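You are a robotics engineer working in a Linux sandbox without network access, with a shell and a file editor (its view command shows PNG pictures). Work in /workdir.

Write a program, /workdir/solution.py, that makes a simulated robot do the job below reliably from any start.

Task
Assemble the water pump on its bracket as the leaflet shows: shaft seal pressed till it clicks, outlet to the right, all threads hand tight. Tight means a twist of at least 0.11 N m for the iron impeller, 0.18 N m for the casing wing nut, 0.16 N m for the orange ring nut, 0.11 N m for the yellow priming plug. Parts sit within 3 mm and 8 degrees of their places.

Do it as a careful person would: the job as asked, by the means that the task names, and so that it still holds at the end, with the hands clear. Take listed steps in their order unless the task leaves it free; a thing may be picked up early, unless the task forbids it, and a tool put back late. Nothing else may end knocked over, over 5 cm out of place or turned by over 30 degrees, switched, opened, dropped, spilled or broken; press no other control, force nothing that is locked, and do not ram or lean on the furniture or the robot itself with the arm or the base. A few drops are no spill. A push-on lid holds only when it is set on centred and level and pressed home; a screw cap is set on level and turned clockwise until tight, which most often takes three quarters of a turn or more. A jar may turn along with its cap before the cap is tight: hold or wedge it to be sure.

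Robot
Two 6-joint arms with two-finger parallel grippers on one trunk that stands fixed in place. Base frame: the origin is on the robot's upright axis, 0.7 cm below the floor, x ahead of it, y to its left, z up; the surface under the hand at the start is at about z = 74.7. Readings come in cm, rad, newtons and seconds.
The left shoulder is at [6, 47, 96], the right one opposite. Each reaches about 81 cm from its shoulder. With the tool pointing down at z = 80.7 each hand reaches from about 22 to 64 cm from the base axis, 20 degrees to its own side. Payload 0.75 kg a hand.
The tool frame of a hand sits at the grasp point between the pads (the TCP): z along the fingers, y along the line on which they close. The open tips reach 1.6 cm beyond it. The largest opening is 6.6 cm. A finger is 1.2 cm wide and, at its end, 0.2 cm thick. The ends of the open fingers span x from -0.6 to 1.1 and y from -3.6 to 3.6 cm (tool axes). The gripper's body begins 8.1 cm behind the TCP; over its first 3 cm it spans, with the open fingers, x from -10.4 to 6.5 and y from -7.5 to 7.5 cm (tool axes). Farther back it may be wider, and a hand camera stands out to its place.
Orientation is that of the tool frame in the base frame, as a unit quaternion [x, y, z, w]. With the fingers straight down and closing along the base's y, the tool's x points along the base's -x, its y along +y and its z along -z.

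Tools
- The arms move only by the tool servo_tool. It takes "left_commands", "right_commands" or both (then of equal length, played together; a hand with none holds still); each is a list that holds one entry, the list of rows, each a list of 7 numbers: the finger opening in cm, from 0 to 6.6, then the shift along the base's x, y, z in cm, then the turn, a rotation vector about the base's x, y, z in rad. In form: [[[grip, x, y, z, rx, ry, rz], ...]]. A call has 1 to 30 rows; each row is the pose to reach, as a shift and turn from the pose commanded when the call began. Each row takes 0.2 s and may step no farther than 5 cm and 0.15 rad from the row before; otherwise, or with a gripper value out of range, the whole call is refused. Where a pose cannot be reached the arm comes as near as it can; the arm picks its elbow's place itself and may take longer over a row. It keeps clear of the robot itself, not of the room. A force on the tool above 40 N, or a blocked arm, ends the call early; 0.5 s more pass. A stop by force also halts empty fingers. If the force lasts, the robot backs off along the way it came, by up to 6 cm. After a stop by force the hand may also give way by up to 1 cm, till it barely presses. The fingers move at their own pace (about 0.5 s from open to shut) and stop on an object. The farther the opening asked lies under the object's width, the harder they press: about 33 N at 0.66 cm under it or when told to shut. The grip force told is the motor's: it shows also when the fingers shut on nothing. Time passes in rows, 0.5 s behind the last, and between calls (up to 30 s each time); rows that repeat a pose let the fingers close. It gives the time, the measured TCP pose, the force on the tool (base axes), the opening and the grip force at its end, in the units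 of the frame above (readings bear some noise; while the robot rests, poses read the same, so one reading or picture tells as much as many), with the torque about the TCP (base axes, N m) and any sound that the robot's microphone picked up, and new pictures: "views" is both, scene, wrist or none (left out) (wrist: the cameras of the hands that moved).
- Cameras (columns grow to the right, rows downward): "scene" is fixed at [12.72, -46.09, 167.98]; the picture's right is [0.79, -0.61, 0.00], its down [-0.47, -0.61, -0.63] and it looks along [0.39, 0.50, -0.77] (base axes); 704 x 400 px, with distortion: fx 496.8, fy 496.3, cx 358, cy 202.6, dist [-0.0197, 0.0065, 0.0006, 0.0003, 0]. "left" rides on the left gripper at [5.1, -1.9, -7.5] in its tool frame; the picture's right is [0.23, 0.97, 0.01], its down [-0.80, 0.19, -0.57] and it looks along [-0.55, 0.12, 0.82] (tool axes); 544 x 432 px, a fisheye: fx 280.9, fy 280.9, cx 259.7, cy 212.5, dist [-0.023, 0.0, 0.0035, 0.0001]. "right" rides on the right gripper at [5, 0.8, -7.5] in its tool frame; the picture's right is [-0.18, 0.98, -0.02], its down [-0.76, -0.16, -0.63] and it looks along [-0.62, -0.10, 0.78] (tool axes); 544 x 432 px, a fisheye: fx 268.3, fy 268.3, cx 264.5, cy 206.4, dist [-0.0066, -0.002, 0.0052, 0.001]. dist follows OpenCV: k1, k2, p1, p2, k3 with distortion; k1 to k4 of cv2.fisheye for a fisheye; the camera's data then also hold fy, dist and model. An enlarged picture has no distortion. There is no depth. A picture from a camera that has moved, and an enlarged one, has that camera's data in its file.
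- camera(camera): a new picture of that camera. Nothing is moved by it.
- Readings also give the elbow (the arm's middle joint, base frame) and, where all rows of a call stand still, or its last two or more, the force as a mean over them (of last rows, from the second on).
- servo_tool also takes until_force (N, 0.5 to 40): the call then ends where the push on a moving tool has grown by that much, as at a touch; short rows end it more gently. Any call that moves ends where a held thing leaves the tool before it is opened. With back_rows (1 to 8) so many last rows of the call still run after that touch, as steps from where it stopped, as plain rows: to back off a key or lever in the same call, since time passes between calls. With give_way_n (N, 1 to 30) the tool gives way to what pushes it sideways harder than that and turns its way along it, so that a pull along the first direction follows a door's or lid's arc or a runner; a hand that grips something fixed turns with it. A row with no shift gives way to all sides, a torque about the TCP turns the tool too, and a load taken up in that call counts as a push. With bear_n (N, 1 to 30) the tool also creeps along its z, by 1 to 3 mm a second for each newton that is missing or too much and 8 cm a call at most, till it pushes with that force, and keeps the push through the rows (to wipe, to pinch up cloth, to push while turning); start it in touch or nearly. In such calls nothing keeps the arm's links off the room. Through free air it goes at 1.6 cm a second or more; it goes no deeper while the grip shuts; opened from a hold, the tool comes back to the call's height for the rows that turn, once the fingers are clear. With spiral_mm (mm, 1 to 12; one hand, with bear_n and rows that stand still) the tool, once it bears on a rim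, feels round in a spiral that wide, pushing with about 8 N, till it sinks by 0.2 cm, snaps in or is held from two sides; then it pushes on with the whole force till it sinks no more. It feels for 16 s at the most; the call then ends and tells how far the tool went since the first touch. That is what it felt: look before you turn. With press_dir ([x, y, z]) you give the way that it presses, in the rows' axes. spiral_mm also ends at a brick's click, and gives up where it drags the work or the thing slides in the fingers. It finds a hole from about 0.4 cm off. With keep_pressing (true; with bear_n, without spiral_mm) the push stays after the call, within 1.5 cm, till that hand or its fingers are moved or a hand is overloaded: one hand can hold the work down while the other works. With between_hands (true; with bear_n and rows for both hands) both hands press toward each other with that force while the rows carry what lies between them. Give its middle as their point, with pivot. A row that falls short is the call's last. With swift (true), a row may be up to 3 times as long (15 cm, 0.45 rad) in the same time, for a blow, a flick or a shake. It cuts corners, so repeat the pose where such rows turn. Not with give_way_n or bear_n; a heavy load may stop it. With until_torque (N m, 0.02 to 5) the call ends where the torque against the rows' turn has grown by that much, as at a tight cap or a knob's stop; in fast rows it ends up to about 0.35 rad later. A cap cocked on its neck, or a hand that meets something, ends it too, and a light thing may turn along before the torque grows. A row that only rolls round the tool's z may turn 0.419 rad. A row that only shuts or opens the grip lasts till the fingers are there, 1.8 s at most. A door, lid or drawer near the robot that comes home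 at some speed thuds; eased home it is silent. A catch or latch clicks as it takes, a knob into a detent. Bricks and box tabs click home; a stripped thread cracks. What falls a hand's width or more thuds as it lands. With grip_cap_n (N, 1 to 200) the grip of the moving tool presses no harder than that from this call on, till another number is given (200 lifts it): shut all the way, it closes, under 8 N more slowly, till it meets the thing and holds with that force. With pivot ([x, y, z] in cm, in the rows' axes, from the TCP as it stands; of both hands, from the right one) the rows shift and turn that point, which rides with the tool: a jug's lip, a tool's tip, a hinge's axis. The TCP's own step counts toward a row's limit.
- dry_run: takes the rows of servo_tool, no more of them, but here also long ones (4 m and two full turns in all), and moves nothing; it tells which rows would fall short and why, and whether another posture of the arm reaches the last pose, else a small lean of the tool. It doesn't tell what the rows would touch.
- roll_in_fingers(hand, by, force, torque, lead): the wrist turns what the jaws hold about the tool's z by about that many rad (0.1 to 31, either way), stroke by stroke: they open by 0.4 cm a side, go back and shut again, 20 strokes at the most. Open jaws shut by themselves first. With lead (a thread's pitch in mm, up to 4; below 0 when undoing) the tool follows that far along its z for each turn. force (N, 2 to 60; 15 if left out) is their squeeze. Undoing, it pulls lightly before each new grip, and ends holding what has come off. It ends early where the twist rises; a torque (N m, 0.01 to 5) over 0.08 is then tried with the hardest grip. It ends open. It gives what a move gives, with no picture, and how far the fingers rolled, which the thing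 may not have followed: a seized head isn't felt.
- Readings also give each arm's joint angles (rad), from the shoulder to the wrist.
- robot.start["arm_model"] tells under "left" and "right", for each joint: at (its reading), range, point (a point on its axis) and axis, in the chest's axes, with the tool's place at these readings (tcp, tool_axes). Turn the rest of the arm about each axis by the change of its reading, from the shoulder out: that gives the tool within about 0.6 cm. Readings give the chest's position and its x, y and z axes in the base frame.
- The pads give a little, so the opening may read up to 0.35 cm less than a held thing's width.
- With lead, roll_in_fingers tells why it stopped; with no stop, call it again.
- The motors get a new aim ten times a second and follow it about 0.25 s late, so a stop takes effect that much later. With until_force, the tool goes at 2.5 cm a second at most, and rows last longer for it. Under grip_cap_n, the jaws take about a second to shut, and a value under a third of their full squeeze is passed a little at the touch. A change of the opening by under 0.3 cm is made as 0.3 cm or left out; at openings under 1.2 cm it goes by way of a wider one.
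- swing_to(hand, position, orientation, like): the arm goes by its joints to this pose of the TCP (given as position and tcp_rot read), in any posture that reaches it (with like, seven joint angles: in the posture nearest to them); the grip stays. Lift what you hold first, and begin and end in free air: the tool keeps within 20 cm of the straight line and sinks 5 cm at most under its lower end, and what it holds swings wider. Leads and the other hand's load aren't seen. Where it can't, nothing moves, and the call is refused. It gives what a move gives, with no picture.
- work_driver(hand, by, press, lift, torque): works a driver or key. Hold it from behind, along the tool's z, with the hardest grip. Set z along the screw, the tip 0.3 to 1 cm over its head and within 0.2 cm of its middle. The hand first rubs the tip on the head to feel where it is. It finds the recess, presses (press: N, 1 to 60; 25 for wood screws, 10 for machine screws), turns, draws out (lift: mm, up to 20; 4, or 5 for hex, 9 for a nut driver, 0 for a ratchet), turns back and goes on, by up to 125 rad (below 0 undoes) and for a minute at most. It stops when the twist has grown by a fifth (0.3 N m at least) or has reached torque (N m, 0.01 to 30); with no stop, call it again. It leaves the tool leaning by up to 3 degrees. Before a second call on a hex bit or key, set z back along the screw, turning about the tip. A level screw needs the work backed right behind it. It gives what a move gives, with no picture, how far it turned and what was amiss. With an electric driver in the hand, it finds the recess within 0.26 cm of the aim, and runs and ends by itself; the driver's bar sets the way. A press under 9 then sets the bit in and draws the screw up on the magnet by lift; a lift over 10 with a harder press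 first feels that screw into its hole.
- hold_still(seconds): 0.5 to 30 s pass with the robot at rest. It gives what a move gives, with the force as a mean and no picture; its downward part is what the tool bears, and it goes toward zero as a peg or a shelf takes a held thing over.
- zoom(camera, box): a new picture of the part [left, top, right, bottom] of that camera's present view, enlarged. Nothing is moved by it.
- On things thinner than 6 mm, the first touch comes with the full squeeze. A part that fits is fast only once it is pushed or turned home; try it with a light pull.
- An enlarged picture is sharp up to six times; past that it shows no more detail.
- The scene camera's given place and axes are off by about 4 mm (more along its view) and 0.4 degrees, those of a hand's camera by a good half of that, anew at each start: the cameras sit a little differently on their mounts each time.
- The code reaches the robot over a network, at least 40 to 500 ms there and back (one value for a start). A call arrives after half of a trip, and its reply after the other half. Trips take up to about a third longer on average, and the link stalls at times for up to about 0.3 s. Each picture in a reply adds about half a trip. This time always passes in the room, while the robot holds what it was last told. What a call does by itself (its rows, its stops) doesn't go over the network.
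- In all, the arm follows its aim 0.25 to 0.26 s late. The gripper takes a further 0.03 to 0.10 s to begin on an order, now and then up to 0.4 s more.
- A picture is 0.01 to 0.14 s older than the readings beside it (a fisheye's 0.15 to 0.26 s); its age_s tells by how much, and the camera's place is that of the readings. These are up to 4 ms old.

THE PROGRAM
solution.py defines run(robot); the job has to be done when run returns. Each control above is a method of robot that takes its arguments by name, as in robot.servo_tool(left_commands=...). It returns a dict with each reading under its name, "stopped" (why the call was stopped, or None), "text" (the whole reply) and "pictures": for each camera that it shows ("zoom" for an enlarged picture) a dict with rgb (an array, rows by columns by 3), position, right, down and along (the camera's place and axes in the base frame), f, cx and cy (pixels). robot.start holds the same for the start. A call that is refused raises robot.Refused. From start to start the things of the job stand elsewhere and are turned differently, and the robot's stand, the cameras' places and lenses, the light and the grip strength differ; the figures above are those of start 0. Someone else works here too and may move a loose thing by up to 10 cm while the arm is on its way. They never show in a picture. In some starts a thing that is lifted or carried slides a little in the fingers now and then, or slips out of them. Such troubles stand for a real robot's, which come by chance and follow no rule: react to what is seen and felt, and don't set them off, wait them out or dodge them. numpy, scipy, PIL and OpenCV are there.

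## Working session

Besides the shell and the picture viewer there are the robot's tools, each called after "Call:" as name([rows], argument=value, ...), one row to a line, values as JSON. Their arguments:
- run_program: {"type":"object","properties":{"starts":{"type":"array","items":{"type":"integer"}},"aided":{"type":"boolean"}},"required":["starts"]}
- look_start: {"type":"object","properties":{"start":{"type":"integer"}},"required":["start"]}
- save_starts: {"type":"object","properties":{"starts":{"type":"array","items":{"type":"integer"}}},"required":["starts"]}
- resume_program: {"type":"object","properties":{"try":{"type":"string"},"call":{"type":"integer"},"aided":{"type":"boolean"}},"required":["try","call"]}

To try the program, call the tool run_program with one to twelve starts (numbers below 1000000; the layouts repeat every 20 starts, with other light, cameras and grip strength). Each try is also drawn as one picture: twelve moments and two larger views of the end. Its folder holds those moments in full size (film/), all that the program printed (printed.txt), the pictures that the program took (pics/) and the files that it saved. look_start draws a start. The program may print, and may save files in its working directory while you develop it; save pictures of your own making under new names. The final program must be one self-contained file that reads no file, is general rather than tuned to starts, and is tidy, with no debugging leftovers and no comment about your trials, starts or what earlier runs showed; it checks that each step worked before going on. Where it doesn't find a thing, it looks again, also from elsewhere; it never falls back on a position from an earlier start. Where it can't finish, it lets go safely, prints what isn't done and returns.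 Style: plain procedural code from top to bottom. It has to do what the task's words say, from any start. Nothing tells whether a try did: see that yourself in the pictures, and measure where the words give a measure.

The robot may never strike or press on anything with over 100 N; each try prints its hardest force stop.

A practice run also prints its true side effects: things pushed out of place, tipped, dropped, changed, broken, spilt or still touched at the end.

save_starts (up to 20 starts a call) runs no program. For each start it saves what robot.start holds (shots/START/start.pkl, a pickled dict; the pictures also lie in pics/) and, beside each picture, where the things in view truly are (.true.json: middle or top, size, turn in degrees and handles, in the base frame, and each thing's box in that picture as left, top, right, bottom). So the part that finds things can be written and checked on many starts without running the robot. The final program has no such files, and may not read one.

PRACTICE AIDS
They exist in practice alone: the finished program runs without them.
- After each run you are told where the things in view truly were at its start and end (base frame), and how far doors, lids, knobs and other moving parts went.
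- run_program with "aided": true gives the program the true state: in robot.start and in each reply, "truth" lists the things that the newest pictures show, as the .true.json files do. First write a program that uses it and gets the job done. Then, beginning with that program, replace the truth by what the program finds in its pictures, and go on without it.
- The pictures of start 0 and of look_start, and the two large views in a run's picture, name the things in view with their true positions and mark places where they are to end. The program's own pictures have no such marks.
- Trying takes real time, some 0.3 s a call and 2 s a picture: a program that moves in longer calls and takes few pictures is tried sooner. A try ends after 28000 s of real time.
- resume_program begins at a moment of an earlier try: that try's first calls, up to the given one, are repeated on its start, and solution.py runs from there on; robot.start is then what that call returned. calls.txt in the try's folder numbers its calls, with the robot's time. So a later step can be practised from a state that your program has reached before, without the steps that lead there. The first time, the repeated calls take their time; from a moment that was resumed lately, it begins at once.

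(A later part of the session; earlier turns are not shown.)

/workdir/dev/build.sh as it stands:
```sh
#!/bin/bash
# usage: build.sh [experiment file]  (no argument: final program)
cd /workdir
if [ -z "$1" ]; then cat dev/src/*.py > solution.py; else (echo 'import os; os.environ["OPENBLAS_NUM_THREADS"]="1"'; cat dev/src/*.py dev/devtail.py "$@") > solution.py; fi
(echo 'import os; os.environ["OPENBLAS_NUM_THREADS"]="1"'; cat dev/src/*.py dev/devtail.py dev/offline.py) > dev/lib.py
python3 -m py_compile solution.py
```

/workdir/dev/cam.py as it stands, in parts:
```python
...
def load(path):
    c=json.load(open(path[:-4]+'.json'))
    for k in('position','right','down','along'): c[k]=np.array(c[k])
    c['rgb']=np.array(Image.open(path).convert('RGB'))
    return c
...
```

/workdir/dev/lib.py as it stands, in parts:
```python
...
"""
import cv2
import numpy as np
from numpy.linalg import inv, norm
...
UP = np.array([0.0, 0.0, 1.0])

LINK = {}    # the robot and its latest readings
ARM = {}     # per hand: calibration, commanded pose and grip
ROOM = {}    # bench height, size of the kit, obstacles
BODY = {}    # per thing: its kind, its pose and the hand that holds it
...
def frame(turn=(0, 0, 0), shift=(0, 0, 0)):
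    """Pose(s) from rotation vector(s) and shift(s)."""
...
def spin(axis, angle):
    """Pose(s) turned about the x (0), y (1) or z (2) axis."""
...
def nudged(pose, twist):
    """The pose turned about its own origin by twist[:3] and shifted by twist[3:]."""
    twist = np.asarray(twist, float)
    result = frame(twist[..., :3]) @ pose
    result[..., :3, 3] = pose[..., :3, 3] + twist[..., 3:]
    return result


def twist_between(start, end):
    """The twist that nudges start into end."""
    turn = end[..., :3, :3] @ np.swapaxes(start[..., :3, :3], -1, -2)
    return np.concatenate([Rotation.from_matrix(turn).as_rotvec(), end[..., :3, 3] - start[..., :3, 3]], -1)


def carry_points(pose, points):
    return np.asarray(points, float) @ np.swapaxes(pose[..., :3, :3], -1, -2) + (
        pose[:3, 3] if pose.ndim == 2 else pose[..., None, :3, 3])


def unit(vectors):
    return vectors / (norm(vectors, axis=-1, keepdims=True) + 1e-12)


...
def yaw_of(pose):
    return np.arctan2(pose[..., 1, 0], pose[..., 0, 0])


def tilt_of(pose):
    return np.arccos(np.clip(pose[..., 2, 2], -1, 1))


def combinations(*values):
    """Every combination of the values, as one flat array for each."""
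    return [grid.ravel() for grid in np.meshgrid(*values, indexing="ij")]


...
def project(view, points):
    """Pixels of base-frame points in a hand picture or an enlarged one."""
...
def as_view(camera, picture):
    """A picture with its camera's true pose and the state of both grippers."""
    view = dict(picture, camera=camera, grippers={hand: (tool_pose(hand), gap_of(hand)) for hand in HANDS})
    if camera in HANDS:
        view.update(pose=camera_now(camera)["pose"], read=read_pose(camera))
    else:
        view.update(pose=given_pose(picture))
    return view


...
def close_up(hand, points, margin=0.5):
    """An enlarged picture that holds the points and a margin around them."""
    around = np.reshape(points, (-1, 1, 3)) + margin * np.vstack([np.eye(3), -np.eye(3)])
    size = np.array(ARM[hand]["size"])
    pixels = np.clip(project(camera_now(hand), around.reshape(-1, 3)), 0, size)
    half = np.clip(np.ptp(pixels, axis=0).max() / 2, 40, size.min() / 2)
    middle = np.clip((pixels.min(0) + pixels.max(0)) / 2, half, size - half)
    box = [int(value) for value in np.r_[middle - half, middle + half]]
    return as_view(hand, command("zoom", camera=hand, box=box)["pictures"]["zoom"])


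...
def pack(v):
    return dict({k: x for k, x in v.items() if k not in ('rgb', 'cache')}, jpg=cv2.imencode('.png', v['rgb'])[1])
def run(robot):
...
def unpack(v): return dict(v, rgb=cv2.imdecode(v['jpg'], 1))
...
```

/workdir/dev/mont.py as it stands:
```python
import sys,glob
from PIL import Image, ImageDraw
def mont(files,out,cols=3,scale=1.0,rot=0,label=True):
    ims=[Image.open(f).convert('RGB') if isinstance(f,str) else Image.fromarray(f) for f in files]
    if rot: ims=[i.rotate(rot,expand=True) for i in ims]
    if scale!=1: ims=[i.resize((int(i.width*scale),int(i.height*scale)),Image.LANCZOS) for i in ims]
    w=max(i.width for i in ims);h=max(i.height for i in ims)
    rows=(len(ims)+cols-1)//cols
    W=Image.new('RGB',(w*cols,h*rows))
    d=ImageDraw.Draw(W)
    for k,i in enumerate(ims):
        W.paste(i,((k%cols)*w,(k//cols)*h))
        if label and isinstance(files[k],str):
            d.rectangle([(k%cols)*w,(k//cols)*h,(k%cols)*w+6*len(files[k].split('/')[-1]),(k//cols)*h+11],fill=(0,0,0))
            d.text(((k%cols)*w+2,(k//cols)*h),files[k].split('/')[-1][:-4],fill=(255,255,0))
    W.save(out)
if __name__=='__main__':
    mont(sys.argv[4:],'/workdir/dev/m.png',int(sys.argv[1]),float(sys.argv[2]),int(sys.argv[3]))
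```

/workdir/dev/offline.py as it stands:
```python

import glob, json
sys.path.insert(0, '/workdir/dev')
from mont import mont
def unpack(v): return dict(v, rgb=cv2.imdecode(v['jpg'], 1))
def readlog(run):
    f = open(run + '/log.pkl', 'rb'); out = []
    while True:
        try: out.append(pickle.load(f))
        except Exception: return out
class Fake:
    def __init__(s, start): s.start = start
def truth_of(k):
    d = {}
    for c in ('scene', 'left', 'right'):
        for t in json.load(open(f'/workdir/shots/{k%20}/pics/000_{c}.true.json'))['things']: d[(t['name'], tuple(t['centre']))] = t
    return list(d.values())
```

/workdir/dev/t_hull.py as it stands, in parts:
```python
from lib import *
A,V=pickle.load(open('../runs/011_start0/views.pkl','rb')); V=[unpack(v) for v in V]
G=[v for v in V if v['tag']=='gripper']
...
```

View /workdir/dev/m.png

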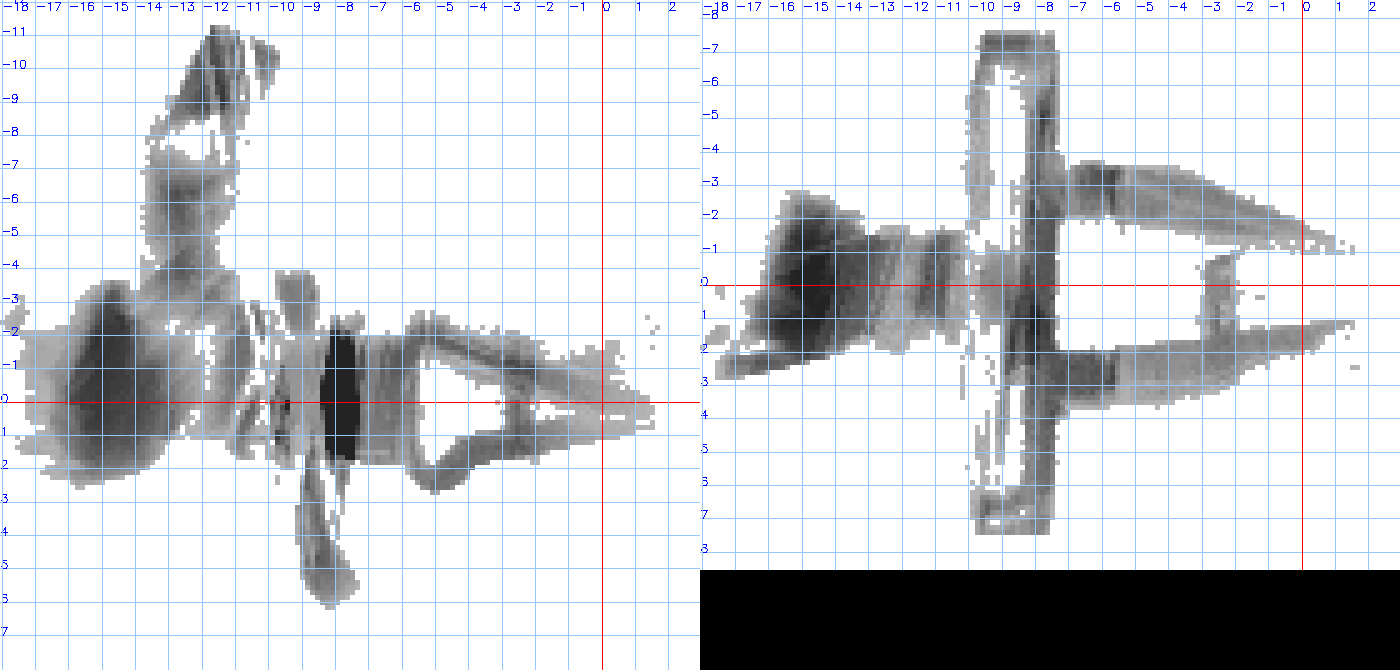

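View /workdir/dev/m2.png

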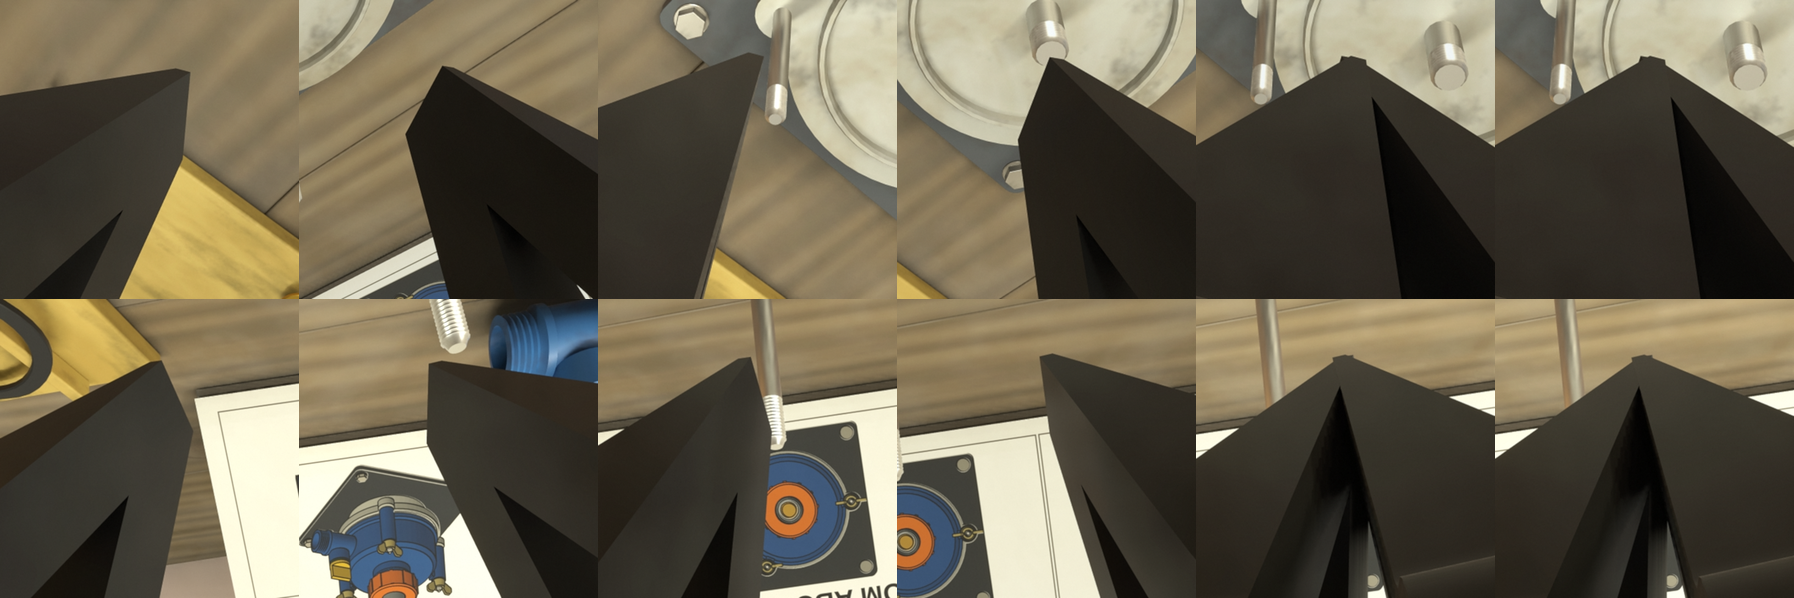

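```bash
cd /workdir/dev; cat > src/14_solids.py <<'EOF'


# ---------------------------------------------------------------- solids

def lathe(outline, at=(0, 0, 0), turn=(0, 0, 0)):
    """A solid of revolution; the outline runs anticlockwise as radius, height, radius, height ..."""
    return dict(outline=np.reshape(outline, (-1, 2)).astype(float), half=0, pose=frame(turn, at))


def prism(outline, half, at=(0, 0, 0), turn=(0, 0, 0)):
    """An outline in x and z, drawn out by half to either side along y."""
    return dict(lathe(outline, at, turn), half=half)


def loft(*sections):
    """The convex solid through rectangles given as z, least x, greatest x, least y, greatest y."""
    corners = np.array([[(x0, y0, z), (x1, y0, z), (x1, y1, z), (x0, y1, z)] for z, x0, x1, y0, y1 in sections], float)
    return dict(corners=corners, pose=np.eye(4))


def around(angles, *pieces):
    return [dict(piece, pose=spin(2, angle) @ piece["pose"]) for angle in angles for piece in pieces]


def piece_distance(piece, points):
    local = carry_points(inv(piece["pose"]), points).astype(np.float32)
    if "corners" in piece:
        planes = ConvexHull(piece["corners"].reshape(-1, 3)).equations.astype(np.float32)
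        return reduce(np.maximum, (local @ plane[:3] + plane[3] for plane in planes))
    x, z = local[:, 0] if piece["half"] else np.hypot(local[:, 0], local[:, 1]), local[:, 2]
    nearest, inside = np.full(len(x), 1e4, np.float32), np.zeros(len(x), bool)
    for (x0, z0), (x1, z1) in zip(piece["outline"].tolist(), np.roll(piece["outline"], -1, 0).tolist()):
        dx, dz, u, v = x1 - x0, z1 - z0, x - x0, z - z0
        inside ^= ((z0 > z) != (z1 > z)) & ((v * dx - u * dz) * dz > 0)
        if piece["half"] or x0 or x1:
            share = np.clip((u * dx + v * dz) / (dx * dx + dz * dz), 0, 1)
            nearest = np.minimum(nearest, (u - share * dx) ** 2 + (v - share * dz) ** 2)
    distance = np.where(inside, -np.sqrt(nearest), np.sqrt(nearest))
    return np.maximum(distance, abs(local[:, 1]) - piece["half"]) if piece["half"] else distance


def piece_edges(piece, eye):
    """Middles and spans of short bits of the piece's creases, and of its contour as seen from the eye."""
    curves = np.zeros((2, 0, 3))
    if "corners" in piece:
        corners = piece["corners"]
        ends = np.vstack([corners[:1], corners[:-1]]), np.vstack([np.roll(corners[:1], 1, 1), corners[1:]])
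    else:
        corner, following = piece["outline"], np.roll(piece["outline"], -1, 0)
        normal = unit((following - corner)[:, ::-1] * [1, -1])
        sharp = corner[np.sum(normal * np.roll(normal, 1, 0), 1) < 0.9]
        if piece["half"]:
            ends = [np.vstack([np.insert(points, 1, side * piece["half"], 1) for points, side in run])
                    for run in ([(corner, 1), (corner, -1), (sharp, 1)], [(following, 1), (following, -1), (sharp, -1)])]
        else:
            def revolved(points, angles):
                return np.stack(np.broadcast_arrays(points[:, :1] * np.cos(angles), points[:, :1] * np.sin(angles),
                                                    points[:, 1:]), -1).reshape(-1, 3)

            x, y, z = carry_points(inv(piece["pose"]), eye)
            convex = normal[:, 0] > 0.1
            cosine = np.sum(normal * (corner - [0, z]), 1)[convex] / (normal[convex, 0] * np.hypot(x, y) + 1e-9)
            angles = np.arctan2(y, x) + np.arccos(np.clip(cosine, -1, 1))[:, None] * [1, -1]
            last = np.where(abs(cosine[:, None]) < 1, following[convex], corner[convex])
            ends = revolved(corner[convex], angles), revolved(last, angles)
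            angles = np.arange(120) * np.pi / 60
            curves = revolved(sharp, angles), revolved(sharp * [np.pi / 60, 0], angles + np.pi / 2)
    start, span = ends[0].reshape(-1, 1, 3), (ends[1] - ends[0]).reshape(-1, 1, 3) / 24
    points = np.vstack([curves[0], (start + span * np.arange(0.5, 24)[:, None]).reshape(-1, 3)])
    return carry_points(piece["pose"], points), np.vstack([curves[1], np.repeat(span[:, 0], 24, 0)]) @ piece["pose"][:3, :3].T


@cache
def solid(kind):
    """The kind's signed distance on a grid, its bounds, and points on its skin."""
    points = np.vstack([piece_edges(piece, 30 * UP)[0] for piece in SHAPES[kind]])
    low, high = points.min(0), points.max(0)
    cell = (np.prod(high - low + 0.5) / 1.5e5) ** (1 / 3)
    axes = [np.arange(a - 3 * cell, b + 4 * cell, cell) for a, b in zip(low, high)]
    nodes = np.column_stack(combinations(*axes))
    grid = reduce(np.minimum, (piece_distance(piece, nodes) for piece in SHAPES[kind]))
    skin = nodes[abs(grid) < cell / 2]
    skin = skin[np.argsort(-norm(skin - (low + high) / 2, axis=1))]
    skin = skin[np.unique(np.round(skin / max(0.25, 3 * cell)), axis=0, return_index=True)[1]]
    return dict(grid=grid.reshape([len(axis) for axis in axes]), origin=nodes[0], cell=cell, low=low, high=high, skin=skin)


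def size_of(kind):
    return 1.0 if kind in ("finger", "gripper") else ROOM["size"]


def distance_to(kind, pose, points):
    """Signed distance of the points from a solid at the pose(s)."""
    shape, size = solid(kind), size_of(kind)
    index = (carry_points(inv(pose), points) / size - shape["origin"]) / shape["cell"]
    inner = np.clip(index, 0, np.array(shape["grid"].shape) - 1)
    near = ndimage.map_coordinates(shape["grid"], np.moveaxis(inner, -1, 0), order=1)
    return size * np.copysign(np.hypot(near, norm(index - inner, axis=-1) * shape["cell"]), near)


def skin_of(kind, pose):
    return carry_points(pose, solid(kind)["skin"] * size_of(kind))


def gripper_solids(tool, gap):
    finger = frame(shift=[0, gap / 2, 0])
    return [("finger", tool @ finger), ("finger", tool @ np.diag([1.0, -1, 1, 1]) @ finger), ("gripper", tool)]


def in_sight(points, eye, solids):
    """Which of the points no solid hides from the eye."""
    seen = np.ones(len(points), bool)
    rays, far = unit(eye - points), norm(eye - points, axis=1) - 2.5
    for kind, pose in solids:
        shape = solid(kind)
        offset = carry_points(pose, (shape["low"] + shape["high"]) / 2) - points
        ahead = np.sum(offset * rays, 1)
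        chord = np.sqrt(np.maximum(norm(shape["high"] - shape["low"]) ** 2 / 3.6 - np.sum(offset ** 2, 1) + ahead ** 2, 0))
        along, end = np.maximum(ahead - chord, shape["cell"]), np.minimum(ahead + chord, far)
        for _ in range(30):
            live = np.flatnonzero(seen & (along < end))
            if not len(live):
                break
            distance = distance_to(kind, pose, points[live] + along[live, None] * rays[live])
            seen[live] = distance > -0.2 * shape["cell"]
            along[live] += np.maximum(distance, 0.7 * shape["cell"] + 0.03 * along[live])
    return seen
EOF
cat > src/15_shapes.py <<'EOF'


# ---------------------------------------------------------------- the gripper and the kit

STUD_ANGLES = np.radians([90, -30, -150])
STUD_CIRCLE = 6.2
QUARTER = np.pi / 2

SHAPES = {
    "finger": [loft((1.6, -0.25, 0.8, 0, 0.15), (-3.8, -2.1, 1.6, 0.78, 2.5))],
}
EOF
cat > src/25_fit.py <<'EOF'


# ---------------------------------------------------------------- fitting solids to pictures

def edges_of(solids, eye):
    points, spans = [], []
    for kind, pose in solids:
        size = size_of(kind)
        for piece in SHAPES[kind]:
            middle, span = piece_edges(piece, carry_points(inv(pose), eye) / size)
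            points.append(carry_points(pose, size * middle))
            spans.append(size * span @ pose[:3, :3].T)
    return np.vstack(points), np.vstack(spans)


def in_picture(view, points):
    pixels = project(view, points)
    inside = np.all((pixels > 4) & (pixels < np.subtract(view["rgb"].shape[1::-1], 5)), axis=-1)
    return inside & (unit(points - view["pose"][:3, 3]) @ view["pose"][:3, 2] > 0.55)


def visible_edges(solids, view, screens=(), count=600):
    """Evenly spread points on the edges that the view shows, their pixels and their normals there."""
    eye = view["pose"][:3, 3]
    points, spans = edges_of(solids, eye)
    pixels = project(view, points)
    spans = project(view, points + spans / 2) - project(view, points - spans / 2)
    length = np.cumsum(norm(spans, axis=1) * in_picture(view, points))
    chosen = np.flatnonzero(np.diff(length // max(2.0, length[-1] / count), prepend=0))
    hands = [piece for tool, gap in view["grippers"].values() for piece in gripper_solids(tool, gap)]
    chosen = chosen[in_sight(points[chosen], eye, [*solids, *screens, *hands])]
    return points[chosen], pixels[chosen], unit(spans[chosen, ::-1] * [1, -1]), chosen


def softened(view):
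    """The picture on a scale on which dark and light things have about equal contrast."""
    if "soft" not in view:
        blur = 0.6 if view.get("model") == "fisheye" else 0.9
        view["soft"] = cv2.GaussianBlur(np.log(view["rgb"].astype(np.float32) + 40), (0, 0), blur)
    return view["soft"]


def edge_peaks(view, pixels, normals, reach):
    """Strength (0 to 1) and exact offset of the edges met along each normal, pixel by pixel."""
    steps = np.arange(-reach - 2, reach + 3)
    line = pixels[:, None] + steps[:, None] * normals[:, None]
    rows = [cv2.remap(softened(view), (line + side * normals[:, None, ::-1] * [1, -1]).astype(np.float32), None,
                      cv2.INTER_LINEAR, borderMode=cv2.BORDER_REPLICATE) for side in (-1.5, 0, 1.5)]
    mean = sum(rows) / 3
    across = norm(mean[:, 2:] - mean[:, :-2], axis=2) / 2
    along = norm(rows[2] - rows[0], axis=2)[:, 2:-2] / 3
    before, here, after = across[:, :-2], across[:, 1:-1], across[:, 2:]
    clean = np.maximum(here - 1.5 * along - 0.004, 0) * ((here > before) & (here >= after))
    return clean / (clean + 0.02), steps[2:-2] + np.clip((after - before) / (4 * here - 2 * before - 2 * after + 1e-9), -0.5, 0.5)


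def edge_slopes(view, points, pixels, normals, centre):
    """Pixels along the normals for a turn about the centre, a shift, and a growth."""
    by_shift = np.stack([np.sum((project(view, points + probe) - pixels) * normals, 1) / 0.01 for probe in 0.01 * np.eye(3)], 1)
    return np.c_[np.cross(points - centre, by_shift), by_shift, np.sum((points - centre) * by_shift, 1)]


def pulled_to_edges(strength, offset, expected, blur):
    """For each model point the offset of the edges near where it is expected, and how sure that is."""
    vote = strength * np.exp(-0.5 * ((offset - expected[..., None]) / blur) ** 2)
    total = vote.sum(-1)
    return (vote * offset).sum(-1) / (total + 1e-9), total / (total + 0.25)
EOF
python3 - <<'EOF'
p='/workdir/dev/src/10_geometry.py'; s=open(p).read()
s=s.replace('import cv2\n','from functools import cache, reduce\n\nimport cv2\n',1)
s=s.replace('ROOM = {}    # bench height, size of the kit, obstacles','ROOM = {"size": 1.0}    # size of the kit, bench height, obstacles')
s=s.replace("    around = np.reshape(points, (-1, 1, 3)) + margin","    spots = np.reshape(points, (-1, 1, 3)) + margin").replace("around.reshape(-1, 3)","spots.reshape(-1, 3)")
open(p,'w').write(s)
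p='/workdir/dev/devtail.py'; s=open(p).read()
s=s.replace("('rgb', 'cache')","('rgb', 'soft', 'energy')")
s+='''
def draw(v, solids, screens=(), col=(255, 0, 255), im=None, count=1200):
    im = v['rgb'].copy() if im is None else im
    for p in visible_edges(solids, v, screens, count)[1]: cv2.circle(im, tuple((p * 16).round().astype(int)), 10, col, -1, cv2.LINE_AA, 4)
    return im
'''
open(p,'w').write(s)
EOF
cat > tune.py <<'EOF'
from lib import *
import lib
A,V11=pickle.load(open('../runs/011_start0/views.pkl','rb')); V11=[unpack(v) for v in V11]; ARM.update(A)
V7=[]
for tag,h,pic,rd,box,txt in pickle.load(open('../runs/007_start0/pics.pkl','rb')):
    LINK['readings']=rd; V7.append(as_view(h,pic))
def tune(fn,par,pose,views,spread,free=0.1,blurs=(14,10,7,5,3.5,2.5,1.8,1.3,1,1),nuis=0.003,fixed=(),poses=None):
    """par: dict; pose spread: 6"""
    keys=list(par); x=np.array([par[k] for k in keys],float); x0=x.copy(); n=len(x); pose0=pose.copy(); views=[dict(v) for v in views]; tot=np.zeros((len(views),2))
    def setp(x): SHAPES['t']=fn(**dict(zip(keys,x)))
    for it,b in enumerate(blurs):
        setp(x); solid.cache_clear(); Js=[];S=[];O=[]
        for i,v in enumerate(views):
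            setp(x); sol=[('t',pose if poses is None else poses[i])]
            p,px,nm,ch=visible_edges(sol,v,count=1500); s,o=edge_peaks(v,px,nm,int(3*b+3))
            J=np.zeros((len(p),6+n+2*len(views))); J[:,:6]=edge_slopes(v,p,px,nm,pose[:3,3])[:,:6]
            for k in range(n):
                y=x.copy(); y[k]+=1e-4; setp(y); J[:,6+k]=np.sum((project(v,edges_of(sol,v['pose'][:3,3])[0][ch])-px)*nm,1)/1e-4
            for k in range(2):
                w=dict(v,pose=v['pose']@spin(k,1e-4)); J[:,6+n+2*i+k]=np.sum((project(w,p)-px)*nm,1)/1e-4
            Js.append(J);S.append(s);O.append(o)
        J,S,O=map(np.vstack,(Js,S,O))
        sd=np.r_[spread,[1e-6 if k in fixed else free*(0.1 if it<1 else 1) for k in keys],np.full(2*len(views),nuis)]+1e-9
        cur=np.r_[twist_between(pose0,pose),x-x0,tot.ravel()]; d=np.zeros(len(sd))
        for _ in range(12):
            t,w=pulled_to_edges(S,O,J@d,b); w=w/(b*b*3)
            d=np.linalg.solve(J.T@(J*w[:,None])+np.diag(sd**-2),J.T@(w*t)-cur/sd**2)
        pose=nudged(pose,d[:6]); x+=d[6:6+n]; tot+=d[6+n:].reshape(-1,2)
        for v,e in zip(views,d[6+n:].reshape(-1,2)): v['pose']=v['pose']@frame([*e,0])
    setp(x); solid.cache_clear()
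    print(', '.join(f'{k}={a:.3f}' for k,a in zip(keys,x)),'| at',pose[:3,3],'yaw %.1f tilt %.1f'%(np.degrees(yaw_of(pose)),np.degrees(tilt_of(pose))),'sup %.2f'%(w*3).mean(),'nuis',abs(tot).max().round(4))
    return [draw(v,[('t',pose if poses is None else poses[i])],count=700) for i,v in enumerate(views)],pose
EOF
./build.sh dev/e2.py; cat > t_fing.py <<'EOF'
from tune import *
def fn(z,x0,x1,y0,y1,X0,X1,Y0,Y1): return [loft((z,x0,x1,y0,y1),(-3.0,X0,X1,Y0,Y1))]
out=[]
for h,idx in (('left',(13,14,16,17,19,20)),('right',(40,41,43,44,46,47))):
    vs=[dict(V11[i],grippers={}) for i in idx]; poses=[gripper_solids(*V11[i]['grippers'][h])[(k+1)%2][1] for k,i in enumerate(idx)]
    print([V11[i]['grippers'][h][1] for i in idx])
    ims,_=tune(fn,dict(z=1.6,x0=-.25,x1=.8,y0=0,y1=.15,X0=-1.8,X1=1.5,Y0=.66,Y1=2.2),poses[0],vs,[1e-6]*3+[.1]*3,.3,(30,30,20,14,10,7,5,3,2,1.5,1,1),.01,poses=poses); out+=ims[:2]+ims[4:]
mont(out,'m.png',4,.7)
EOF
time python3 t_fing.py
```

```text
[6.6, 6.6, 3.99, 3.99, 2.01, 2.01]
z=1.427, x0=-0.183, x1=0.817, y0=0.023, y1=0.024, X0=-1.634, X1=1.716, Y0=0.403, Y1=2.412 | at [35.93  3.35 99.98] yaw 128.6 tilt 174.7 sup 0.47 nuis 0.0144
[6.6, 6.6, 3.99, 3.99, 2.01, 2.01]
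z=1.698, x0=-0.317, x1=0.770, y0=0.109, y1=0.110, X0=-1.883, X1=1.625, Y0=0.529, Y1=2.454 | at [43.24 -1.7  90.  ] yaw -170.7 tilt 145.9 sup 0.42 nuis 0.0083
real	0m2.383s
user	0m2.207s
sys	0m0.147s
```

View /workdir/dev/m.png

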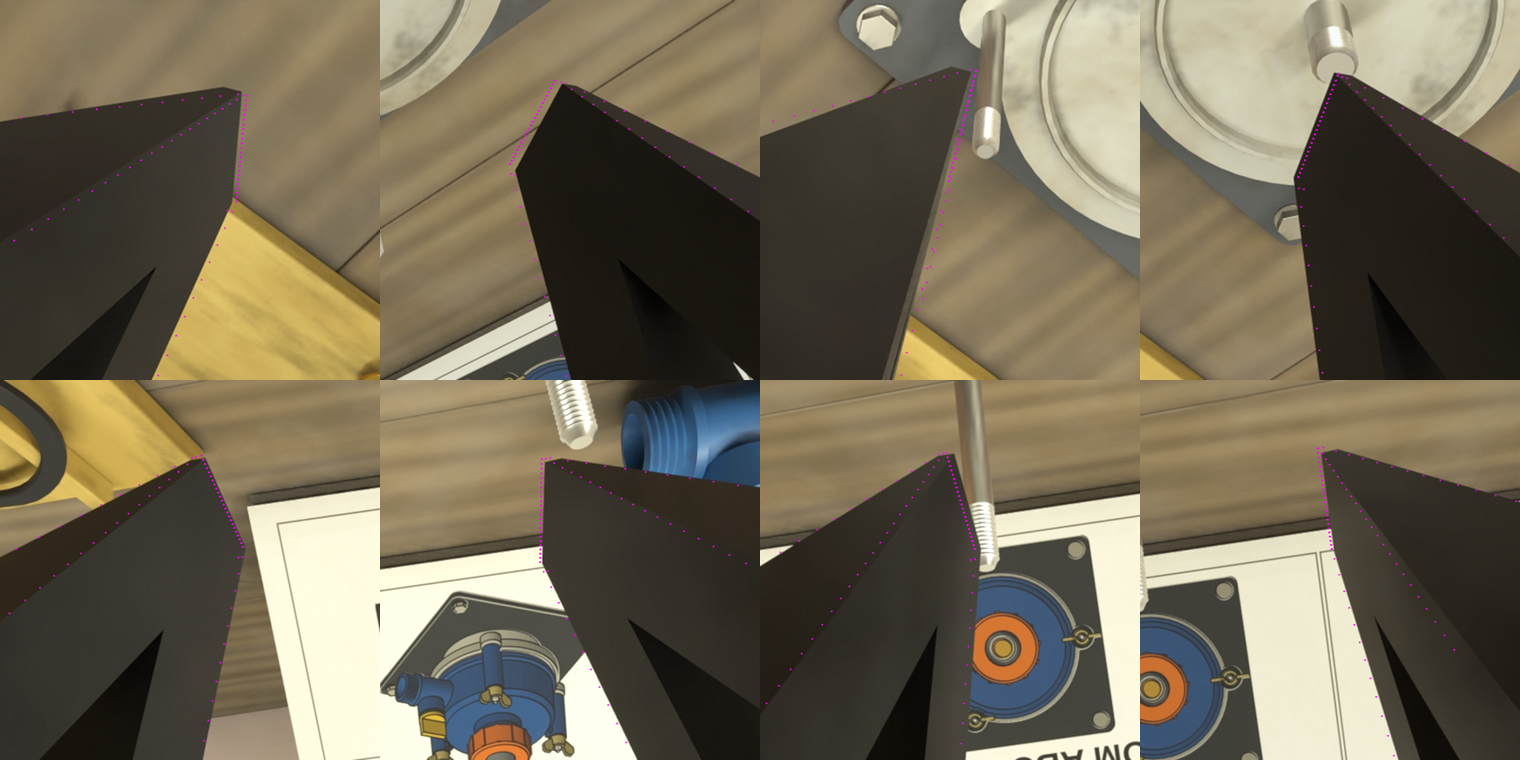

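```bash
cd /workdir/dev; python3 - <<'EOF'
p='tune.py'; s=open(p).read()
s=s.replace("else poses[i]","else pose@poses[i]").replace("1e-6 if k in fixed else","1e-6 if k in fixed or (k[0]=='_' and b>2) else")
open(p,'w').write(s)
EOF
cat > t_fing.py <<'EOF'
from tune import *
def fn(z,x0,x1,y0,_t,X0,X1,Y0,Y1): return [loft((z,x0,x1,y0,y0+_t),(-3.0,X0,X1,Y0,Y1))]
out=[]
for h,idx in (('left',(13,14,16,17,19,20)),('right',(40,41,43,44,46,47))):
    vs=[dict(V11[i],grippers={},pose=ARM[h]['mount']) for i in idx]; poses=[gripper_solids(np.eye(4),V11[i]['grippers'][h][1])[(k+1)%2][1] for k,i in enumerate(idx)]
    ims,P=tune(fn,dict(z=1.6,x0=-.25,x1=.8,y0=0,_t=.17,X0=-1.75,X1=1.65,Y0=.45,Y1=2.3),np.eye(4),vs,[.02]*3+[.3]*3,.1,(20,14,10,7,5,3,2,2,1.5,1,1),1e-5,poses=poses,fixed=('z','x1')); out+=ims[:2]+ims[4:]
    print(twist_between(np.eye(4),P)*[57.3,57.3,57.3,1,1,1],(inv(P)@ARM[h]['mount'])[:3,3])
mont(out,'m.png',4,.7)
EOF
time python3 t_fing.py
```

```text
z=1.600, x0=-0.208, x1=0.800, y0=-0.009, _t=0.161, X0=-1.788, X1=1.705, Y0=0.448, Y1=2.183 | at [ 0.01  0.05 -0.16] yaw -0.1 tilt 0.4 sup 0.65 nuis 0.0
[-0.39  0.08 -0.08  0.01  0.05 -0.16] [ 4.82 -1.81 -7.27]
z=1.600, x0=-0.210, x1=0.800, y0=-0.015, _t=0.158, X0=-1.833, X1=1.700, Y0=0.456, Y1=2.228 | at [ 0.04  0.07 -0.12] yaw 0.1 tilt 0.3 sup 0.63 nuis 0.0
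[ 0.24 -0.08  0.11  0.04  0.07 -0.12] [ 4.97  0.7  -7.53]
real	0m2.208s
user	0m2.020s
sys	0m0.156s
```

View /workdir/dev/m.png

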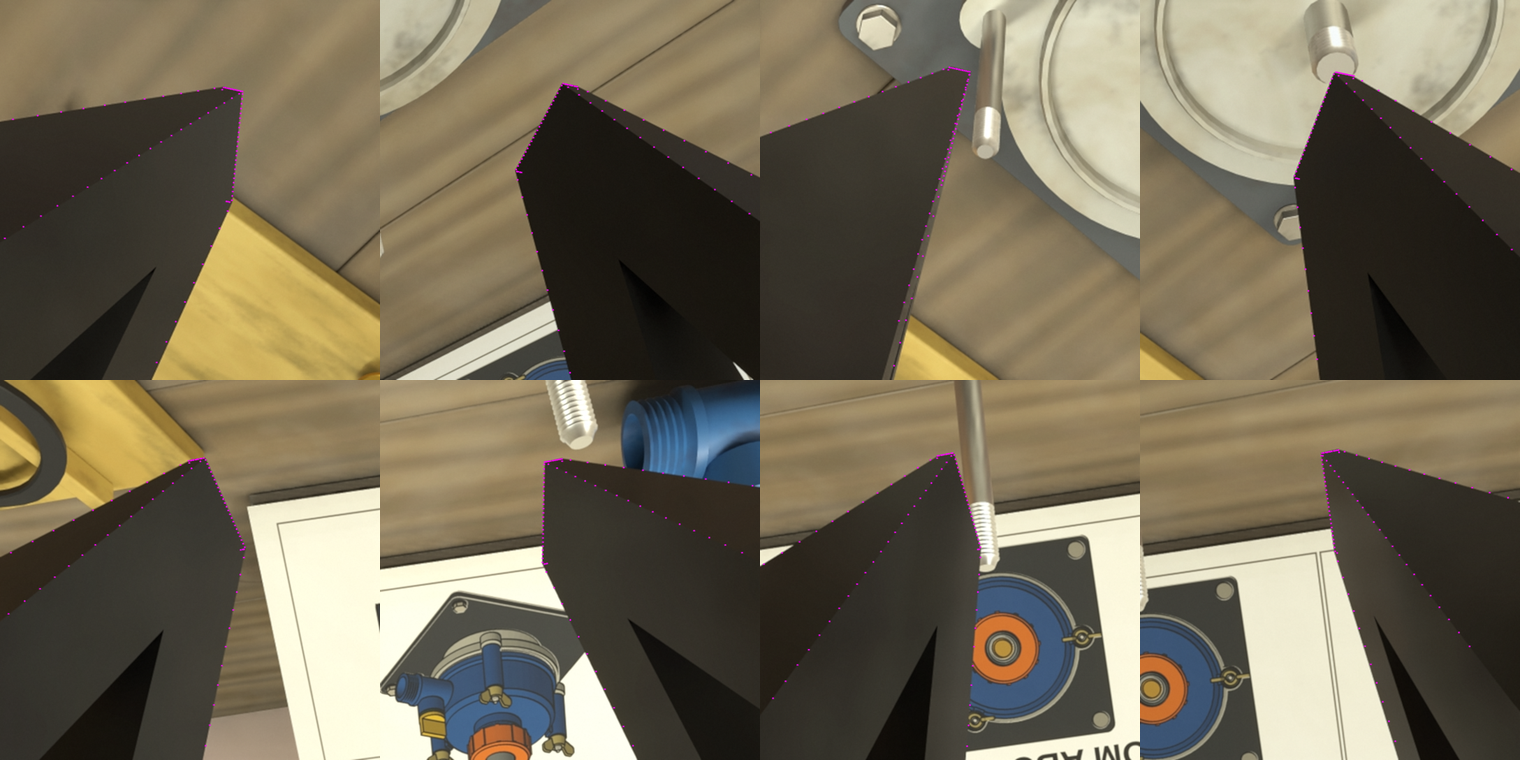

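```bash
cd /workdir/dev; cat > src/15_shapes.py <<'EOF'


# ---------------------------------------------------------------- the gripper and the kit

STUD_ANGLES = np.radians([90, -30, -150])
STUD_CIRCLE = 6.2
QUARTER = np.pi / 2

SHAPES = {
    "finger": [loft((1.5, -0.19, 0.82, -0.01, 0.15), (-3.1, -1.79, 1.72, 0.45, 2.2)),
               loft((-3.1, -1.8, 1.7, 0.45, 2.2), (-5, -2.7, 2.8, 0.8, 2.6), (-7.5, -2.2, 2.0, 1.0, 2.7))],
    "gripper": [loft((-7.3, -2.3, 1.9, -7.6, 7.6), (-10.2, -4.1, 1.9, -7.6, 7.6)),
                loft((-10, -4, 2.2, -2.8, 2.8), (-21, -3.5, 3, -3.2, 3.2)),
                loft((-9.4, -11, -9.5, -2.8, 2.8), (-12, -11.8, -3, -2.8, 2.8), (-14, -8.5, -3, -2.8, 2.8)),
                loft((-7, 4.8, 6.4, -3, 3), (-9.4, 1.5, 6.4, -3, 3))],
}
EOF
./build.sh dev/e2.py; cat > t_br.py <<'EOF'
from tune import *
def fn(R,T,ri,ro,h,_c,rs,hs,_cs,C,rt,ht,_ct,rl,tl,P,zp,tp,rn,_cf):
    return [lathe([0,-zp,rn,-zp,rn,-T,R,-T,R,0,ro,0,ro,h-_c,ro-_c,h,ri,h,ri,0,rs,0,rs,hs-_cs,rs-_cs,hs,0,hs]),
      *around(STUD_ANGLES,lathe([0,-tl,rl,-tl,rl,0,rt,0,rt,ht-2*_ct,rt-_ct,ht,0,ht],(C,0,0))),
      prism([-P,-zp-tp,P,-zp-tp,P,-zp,-P,-zp],P)]
par=dict(R=5.4,T=1.1,ri=4.05,ro=4.35,h=.45,_c=.08,rs=.5,hs=2.2,_cs=.1,C=6.2,rt=.25,ht=5.8,_ct=.1,rl=.85,tl=.8,P=7.4,zp=2.9,tp=.5,rn=4,_cf=0)
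vs=[V11[i] for i in (1,4,7,10,31,34,37,11,35)]
ims,P=tune(fn,par,frame((0,0,0),(49.3,3,78.1)),[V11[i] for i in (0,3,6,9,30,33,36)],[.002]*2+[.2]+[1]*3,.001,(14,10,7,5,3),.002)
ims,P=tune(fn,par,P,vs,[.004]*2+[.2]+[1]*3,.2,(10,10,7,7,5,3.5,2.5,1.8,1.3,1,1))
mont(ims[:6],'m.png',3,1,180)
EOF
time python3 t_br.py
```

```text
R=5.400, T=1.100, ri=4.050, ro=4.350, h=0.450, _c=0.080, rs=0.500, hs=2.200, _cs=0.100, C=6.200, rt=0.250, ht=5.800, _ct=0.100, rl=0.850, tl=0.800, P=7.400, zp=2.900, tp=0.500, rn=4.000, _cf=0.000 | at [49.35  2.26 77.9 ] yaw 8.5 tilt 0.1 sup 0.08 nuis 0.0038
R=5.415, T=0.734, ri=4.161, ro=4.122, h=0.287, _c=-0.075, rs=0.561, hs=2.488, _cs=0.110, C=5.671, rt=-0.104, ht=5.898, _ct=0.062, rl=0.871, tl=0.738, P=7.111, zp=2.658, tp=0.002, rn=4.310, _cf=0.000 | at [49.29  2.25 78.08] yaw 8.3 tilt 0.1 sup 0.55 nuis 0.0065
real	0m8.078s
user	0m7.822s
sys	0m0.248s
```

View /workdir/dev/m.png

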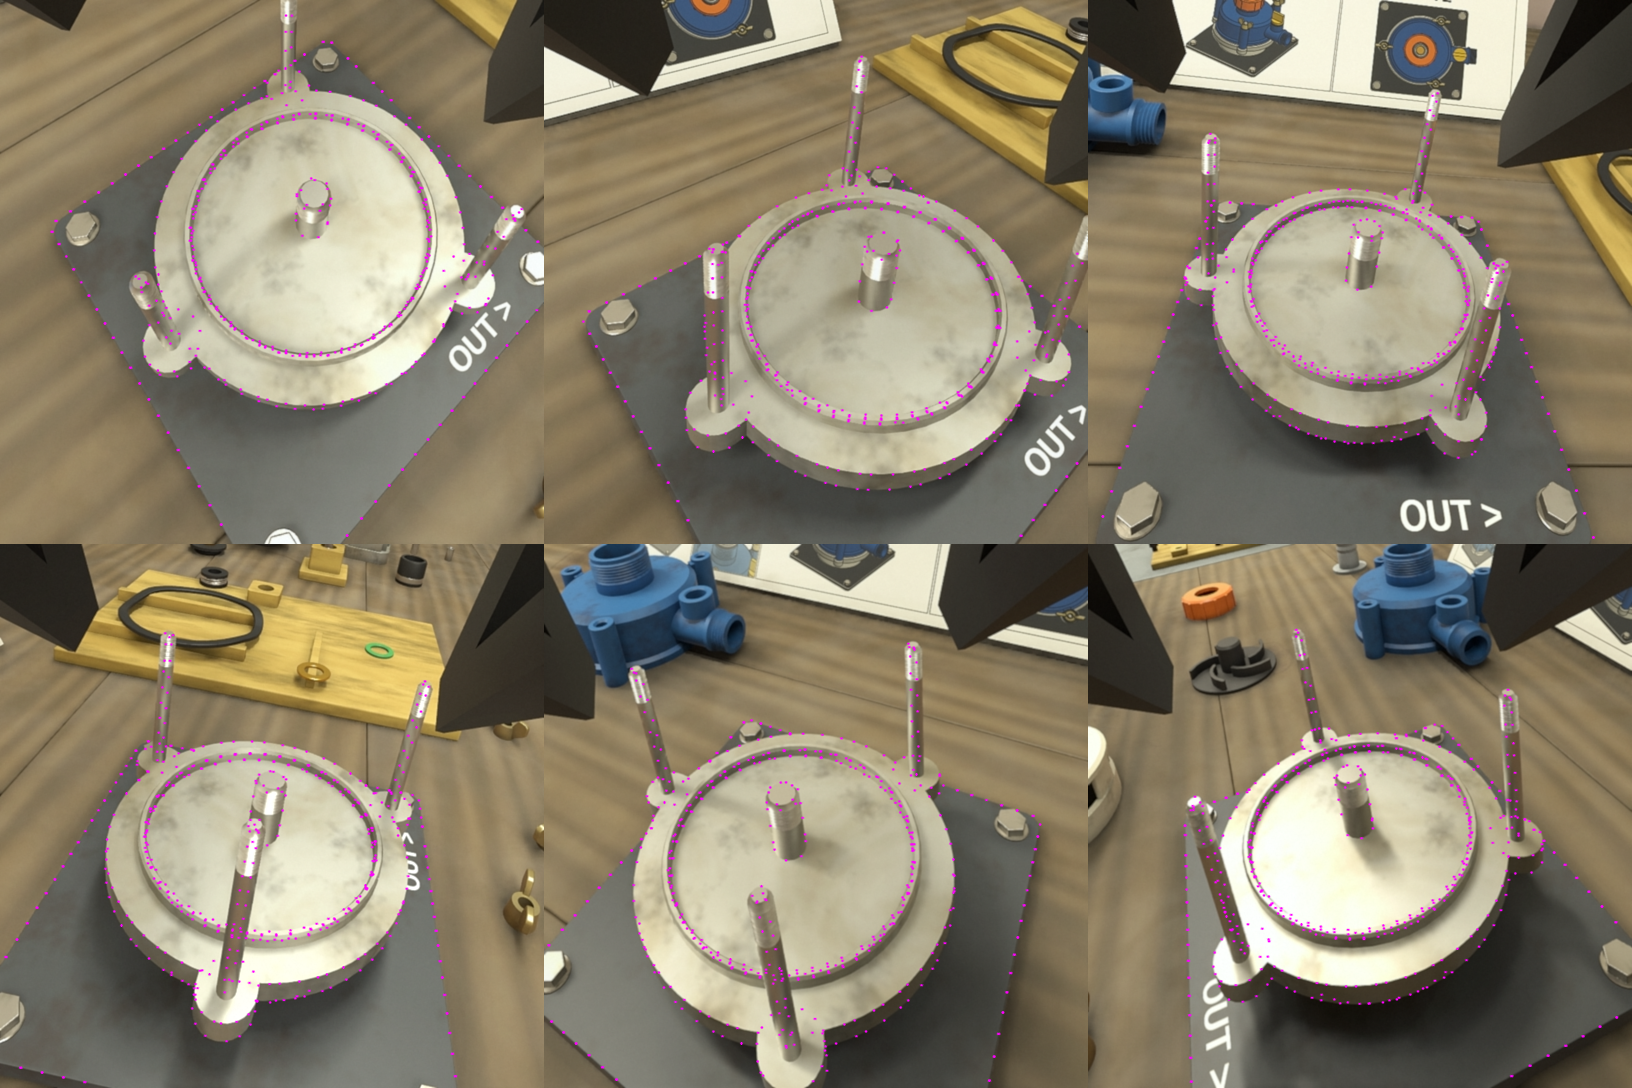

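```bash
cd /workdir/dev; cat >> tune.py <<'EOF'
def hough(pose,views,r0,r1,z0,z1,px=520,pieces=None):
    st=max(r1-r0,z1-z0)/px*2; rs=np.arange(r0,r1,st); zs=np.arange(z1,z0,-st); acc=np.zeros((len(zs),len(rs)))
    R,Z=np.meshgrid(rs,zs)
    for v in views:
        s=softened(v); gx=cv2.Sobel(s,-1,1,0)/8; gy=cv2.Sobel(s,-1,0,1)/8
        for a in np.arange(0,6.283,.11):
            f=lambda a:project(v,carry_points(pose,np.stack([R*np.cos(a),R*np.sin(a),Z],-1)))
            p=f(a); t=unit(f(a+1e-3)-p); p=p.astype(np.float32); X=cv2.remap(gx,p,None,1); Y=cv2.remap(gy,p,None,1)
            g=np.maximum(norm(X*t[...,1:]-Y*t[...,:1],axis=2)-3*norm(X*t[...,:1]+Y*t[...,1:],axis=2),0); acc+=g/(g+.04)
    im=cv2.resize(np.repeat((255*(acc/acc.max())**1.2)[...,None],3,2).astype(np.uint8),None,fx=2,fy=2,interpolation=cv2.INTER_CUBIC)
    tick=0.5 if st>.009 else .2
    for r in np.arange(np.ceil(r0/tick)*tick,r1,tick):
        x=int((r-r0)/st*2+.5); cv2.putText(im,'%.1f'%r,(x-10,10),0,.35,(255,255,0))
        for z in np.arange(np.ceil(z0/tick)*tick,z1,tick):
            y=int((z1-z)/st*2+.5); cv2.putText(im,'%.1f'%z,(0,y+3),0,.35,(255,255,0)); cv2.circle(im,(x,y),1,(0,160,255),-1)
    for r,z in (pieces or SHAPES['t'])[0]['outline']: cv2.circle(im,(int((r-r0)/st*2+1),int((z1-z)/st*2+1)),2,(255,0,0),-1)
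    return im
EOF
sed -i 's/    return \[draw(v,\[(.t.,pose if/    tune.views=views; tune.par=dict(zip(keys,x))\n&/' tune.py
cat > t_br.py <<'EOF'
from tune import *
def fn(R,T,ri,_w,h,_c,_rs,hs,_cs,C,_rt,ht,_ct,rl,Cl,tl,P,zp,_tp,rn):
    ro=ri+_w; rs=_rs; rt=_rt; tp=_tp
    return [lathe([0,-zp,rn,-zp,rn,-T,R,-T,R,0,ro,0,ro,h-_c,ro-_c,h,ri,h,ri,0,rs,0,rs,hs-_cs,rs-_cs,hs,0,hs]),
      *around(STUD_ANGLES,lathe([0,-tl,rl,-tl,rl,0,0,0],(Cl,0,0)),lathe([0,0,rt,0,rt,ht-2*_ct,rt-_ct,ht,0,ht],(C,0,0))),
      prism([-P,-zp-tp,P,-zp-tp,P,-zp,-P,-zp],P)]
par=dict(R=5.42,T=.8,ri=4.12,_w=.25,h=.38,_c=.08,_rs=.52,hs=2.5,_cs=.11,C=5.72,_rt=.25,ht=5.9,_ct=.1,rl=.8,Cl=5.72,tl=.75,P=7.1,zp=2.8,_tp=.5,rn=4)
vs=[V11[i] for i in (1,4,7,10,31,34,37,2,5,8,11,32,35,38)]
ims,P=tune(fn,par,frame((0,0,.145),(49.29,2.25,78.08)),vs,[.004]*2+[.2]+[1]*3,.001,(10,7,5,3))
ims,P=tune(fn,par,P,tune.views,[.004]*2+[.2]+[1]*3,.05,(3,3,2.5,1.8,1.3,1,1,.8))
mont([ims[5],ims[10],ims[13],hough(P,tune.views,3.5,6,-1.5,1),hough(P,tune.views,0.1,1.2,-.2,2.8),hough(P@spin(2,STUD_ANGLES[0])@frame(shift=(tune.par['C'],0,0)),tune.views,0.05,1.2,4,6.3)],'m.png',3,1)
EOF
time python3 t_br.py
```

```text
R=5.420, T=0.800, ri=4.120, _w=0.250, h=0.380, _c=0.080, _rs=0.520, hs=2.500, _cs=0.110, C=5.720, _rt=0.250, ht=5.900, _ct=0.100, rl=0.801, Cl=5.720, tl=0.750, P=7.100, zp=2.800, _tp=0.500, rn=4.000 | at [49.31  2.3  78.14] yaw 8.3 tilt 0.3 sup 0.08 nuis 0.0056
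R=5.414, T=0.750, ri=4.120, _w=0.266, h=0.339, _c=0.031, _rs=0.565, hs=2.475, _cs=0.114, C=5.695, _rt=0.280, ht=5.913, _ct=0.106, rl=0.867, Cl=5.677, tl=0.748, P=7.117, zp=2.677, _tp=0.545, rn=4.000 | at [49.31  2.27 78.08] yaw 8.3 tilt 0.1 sup 0.84 nuis 0.0036
real	0m25.358s
user	0m25.102s
sys	0m0.223s
```

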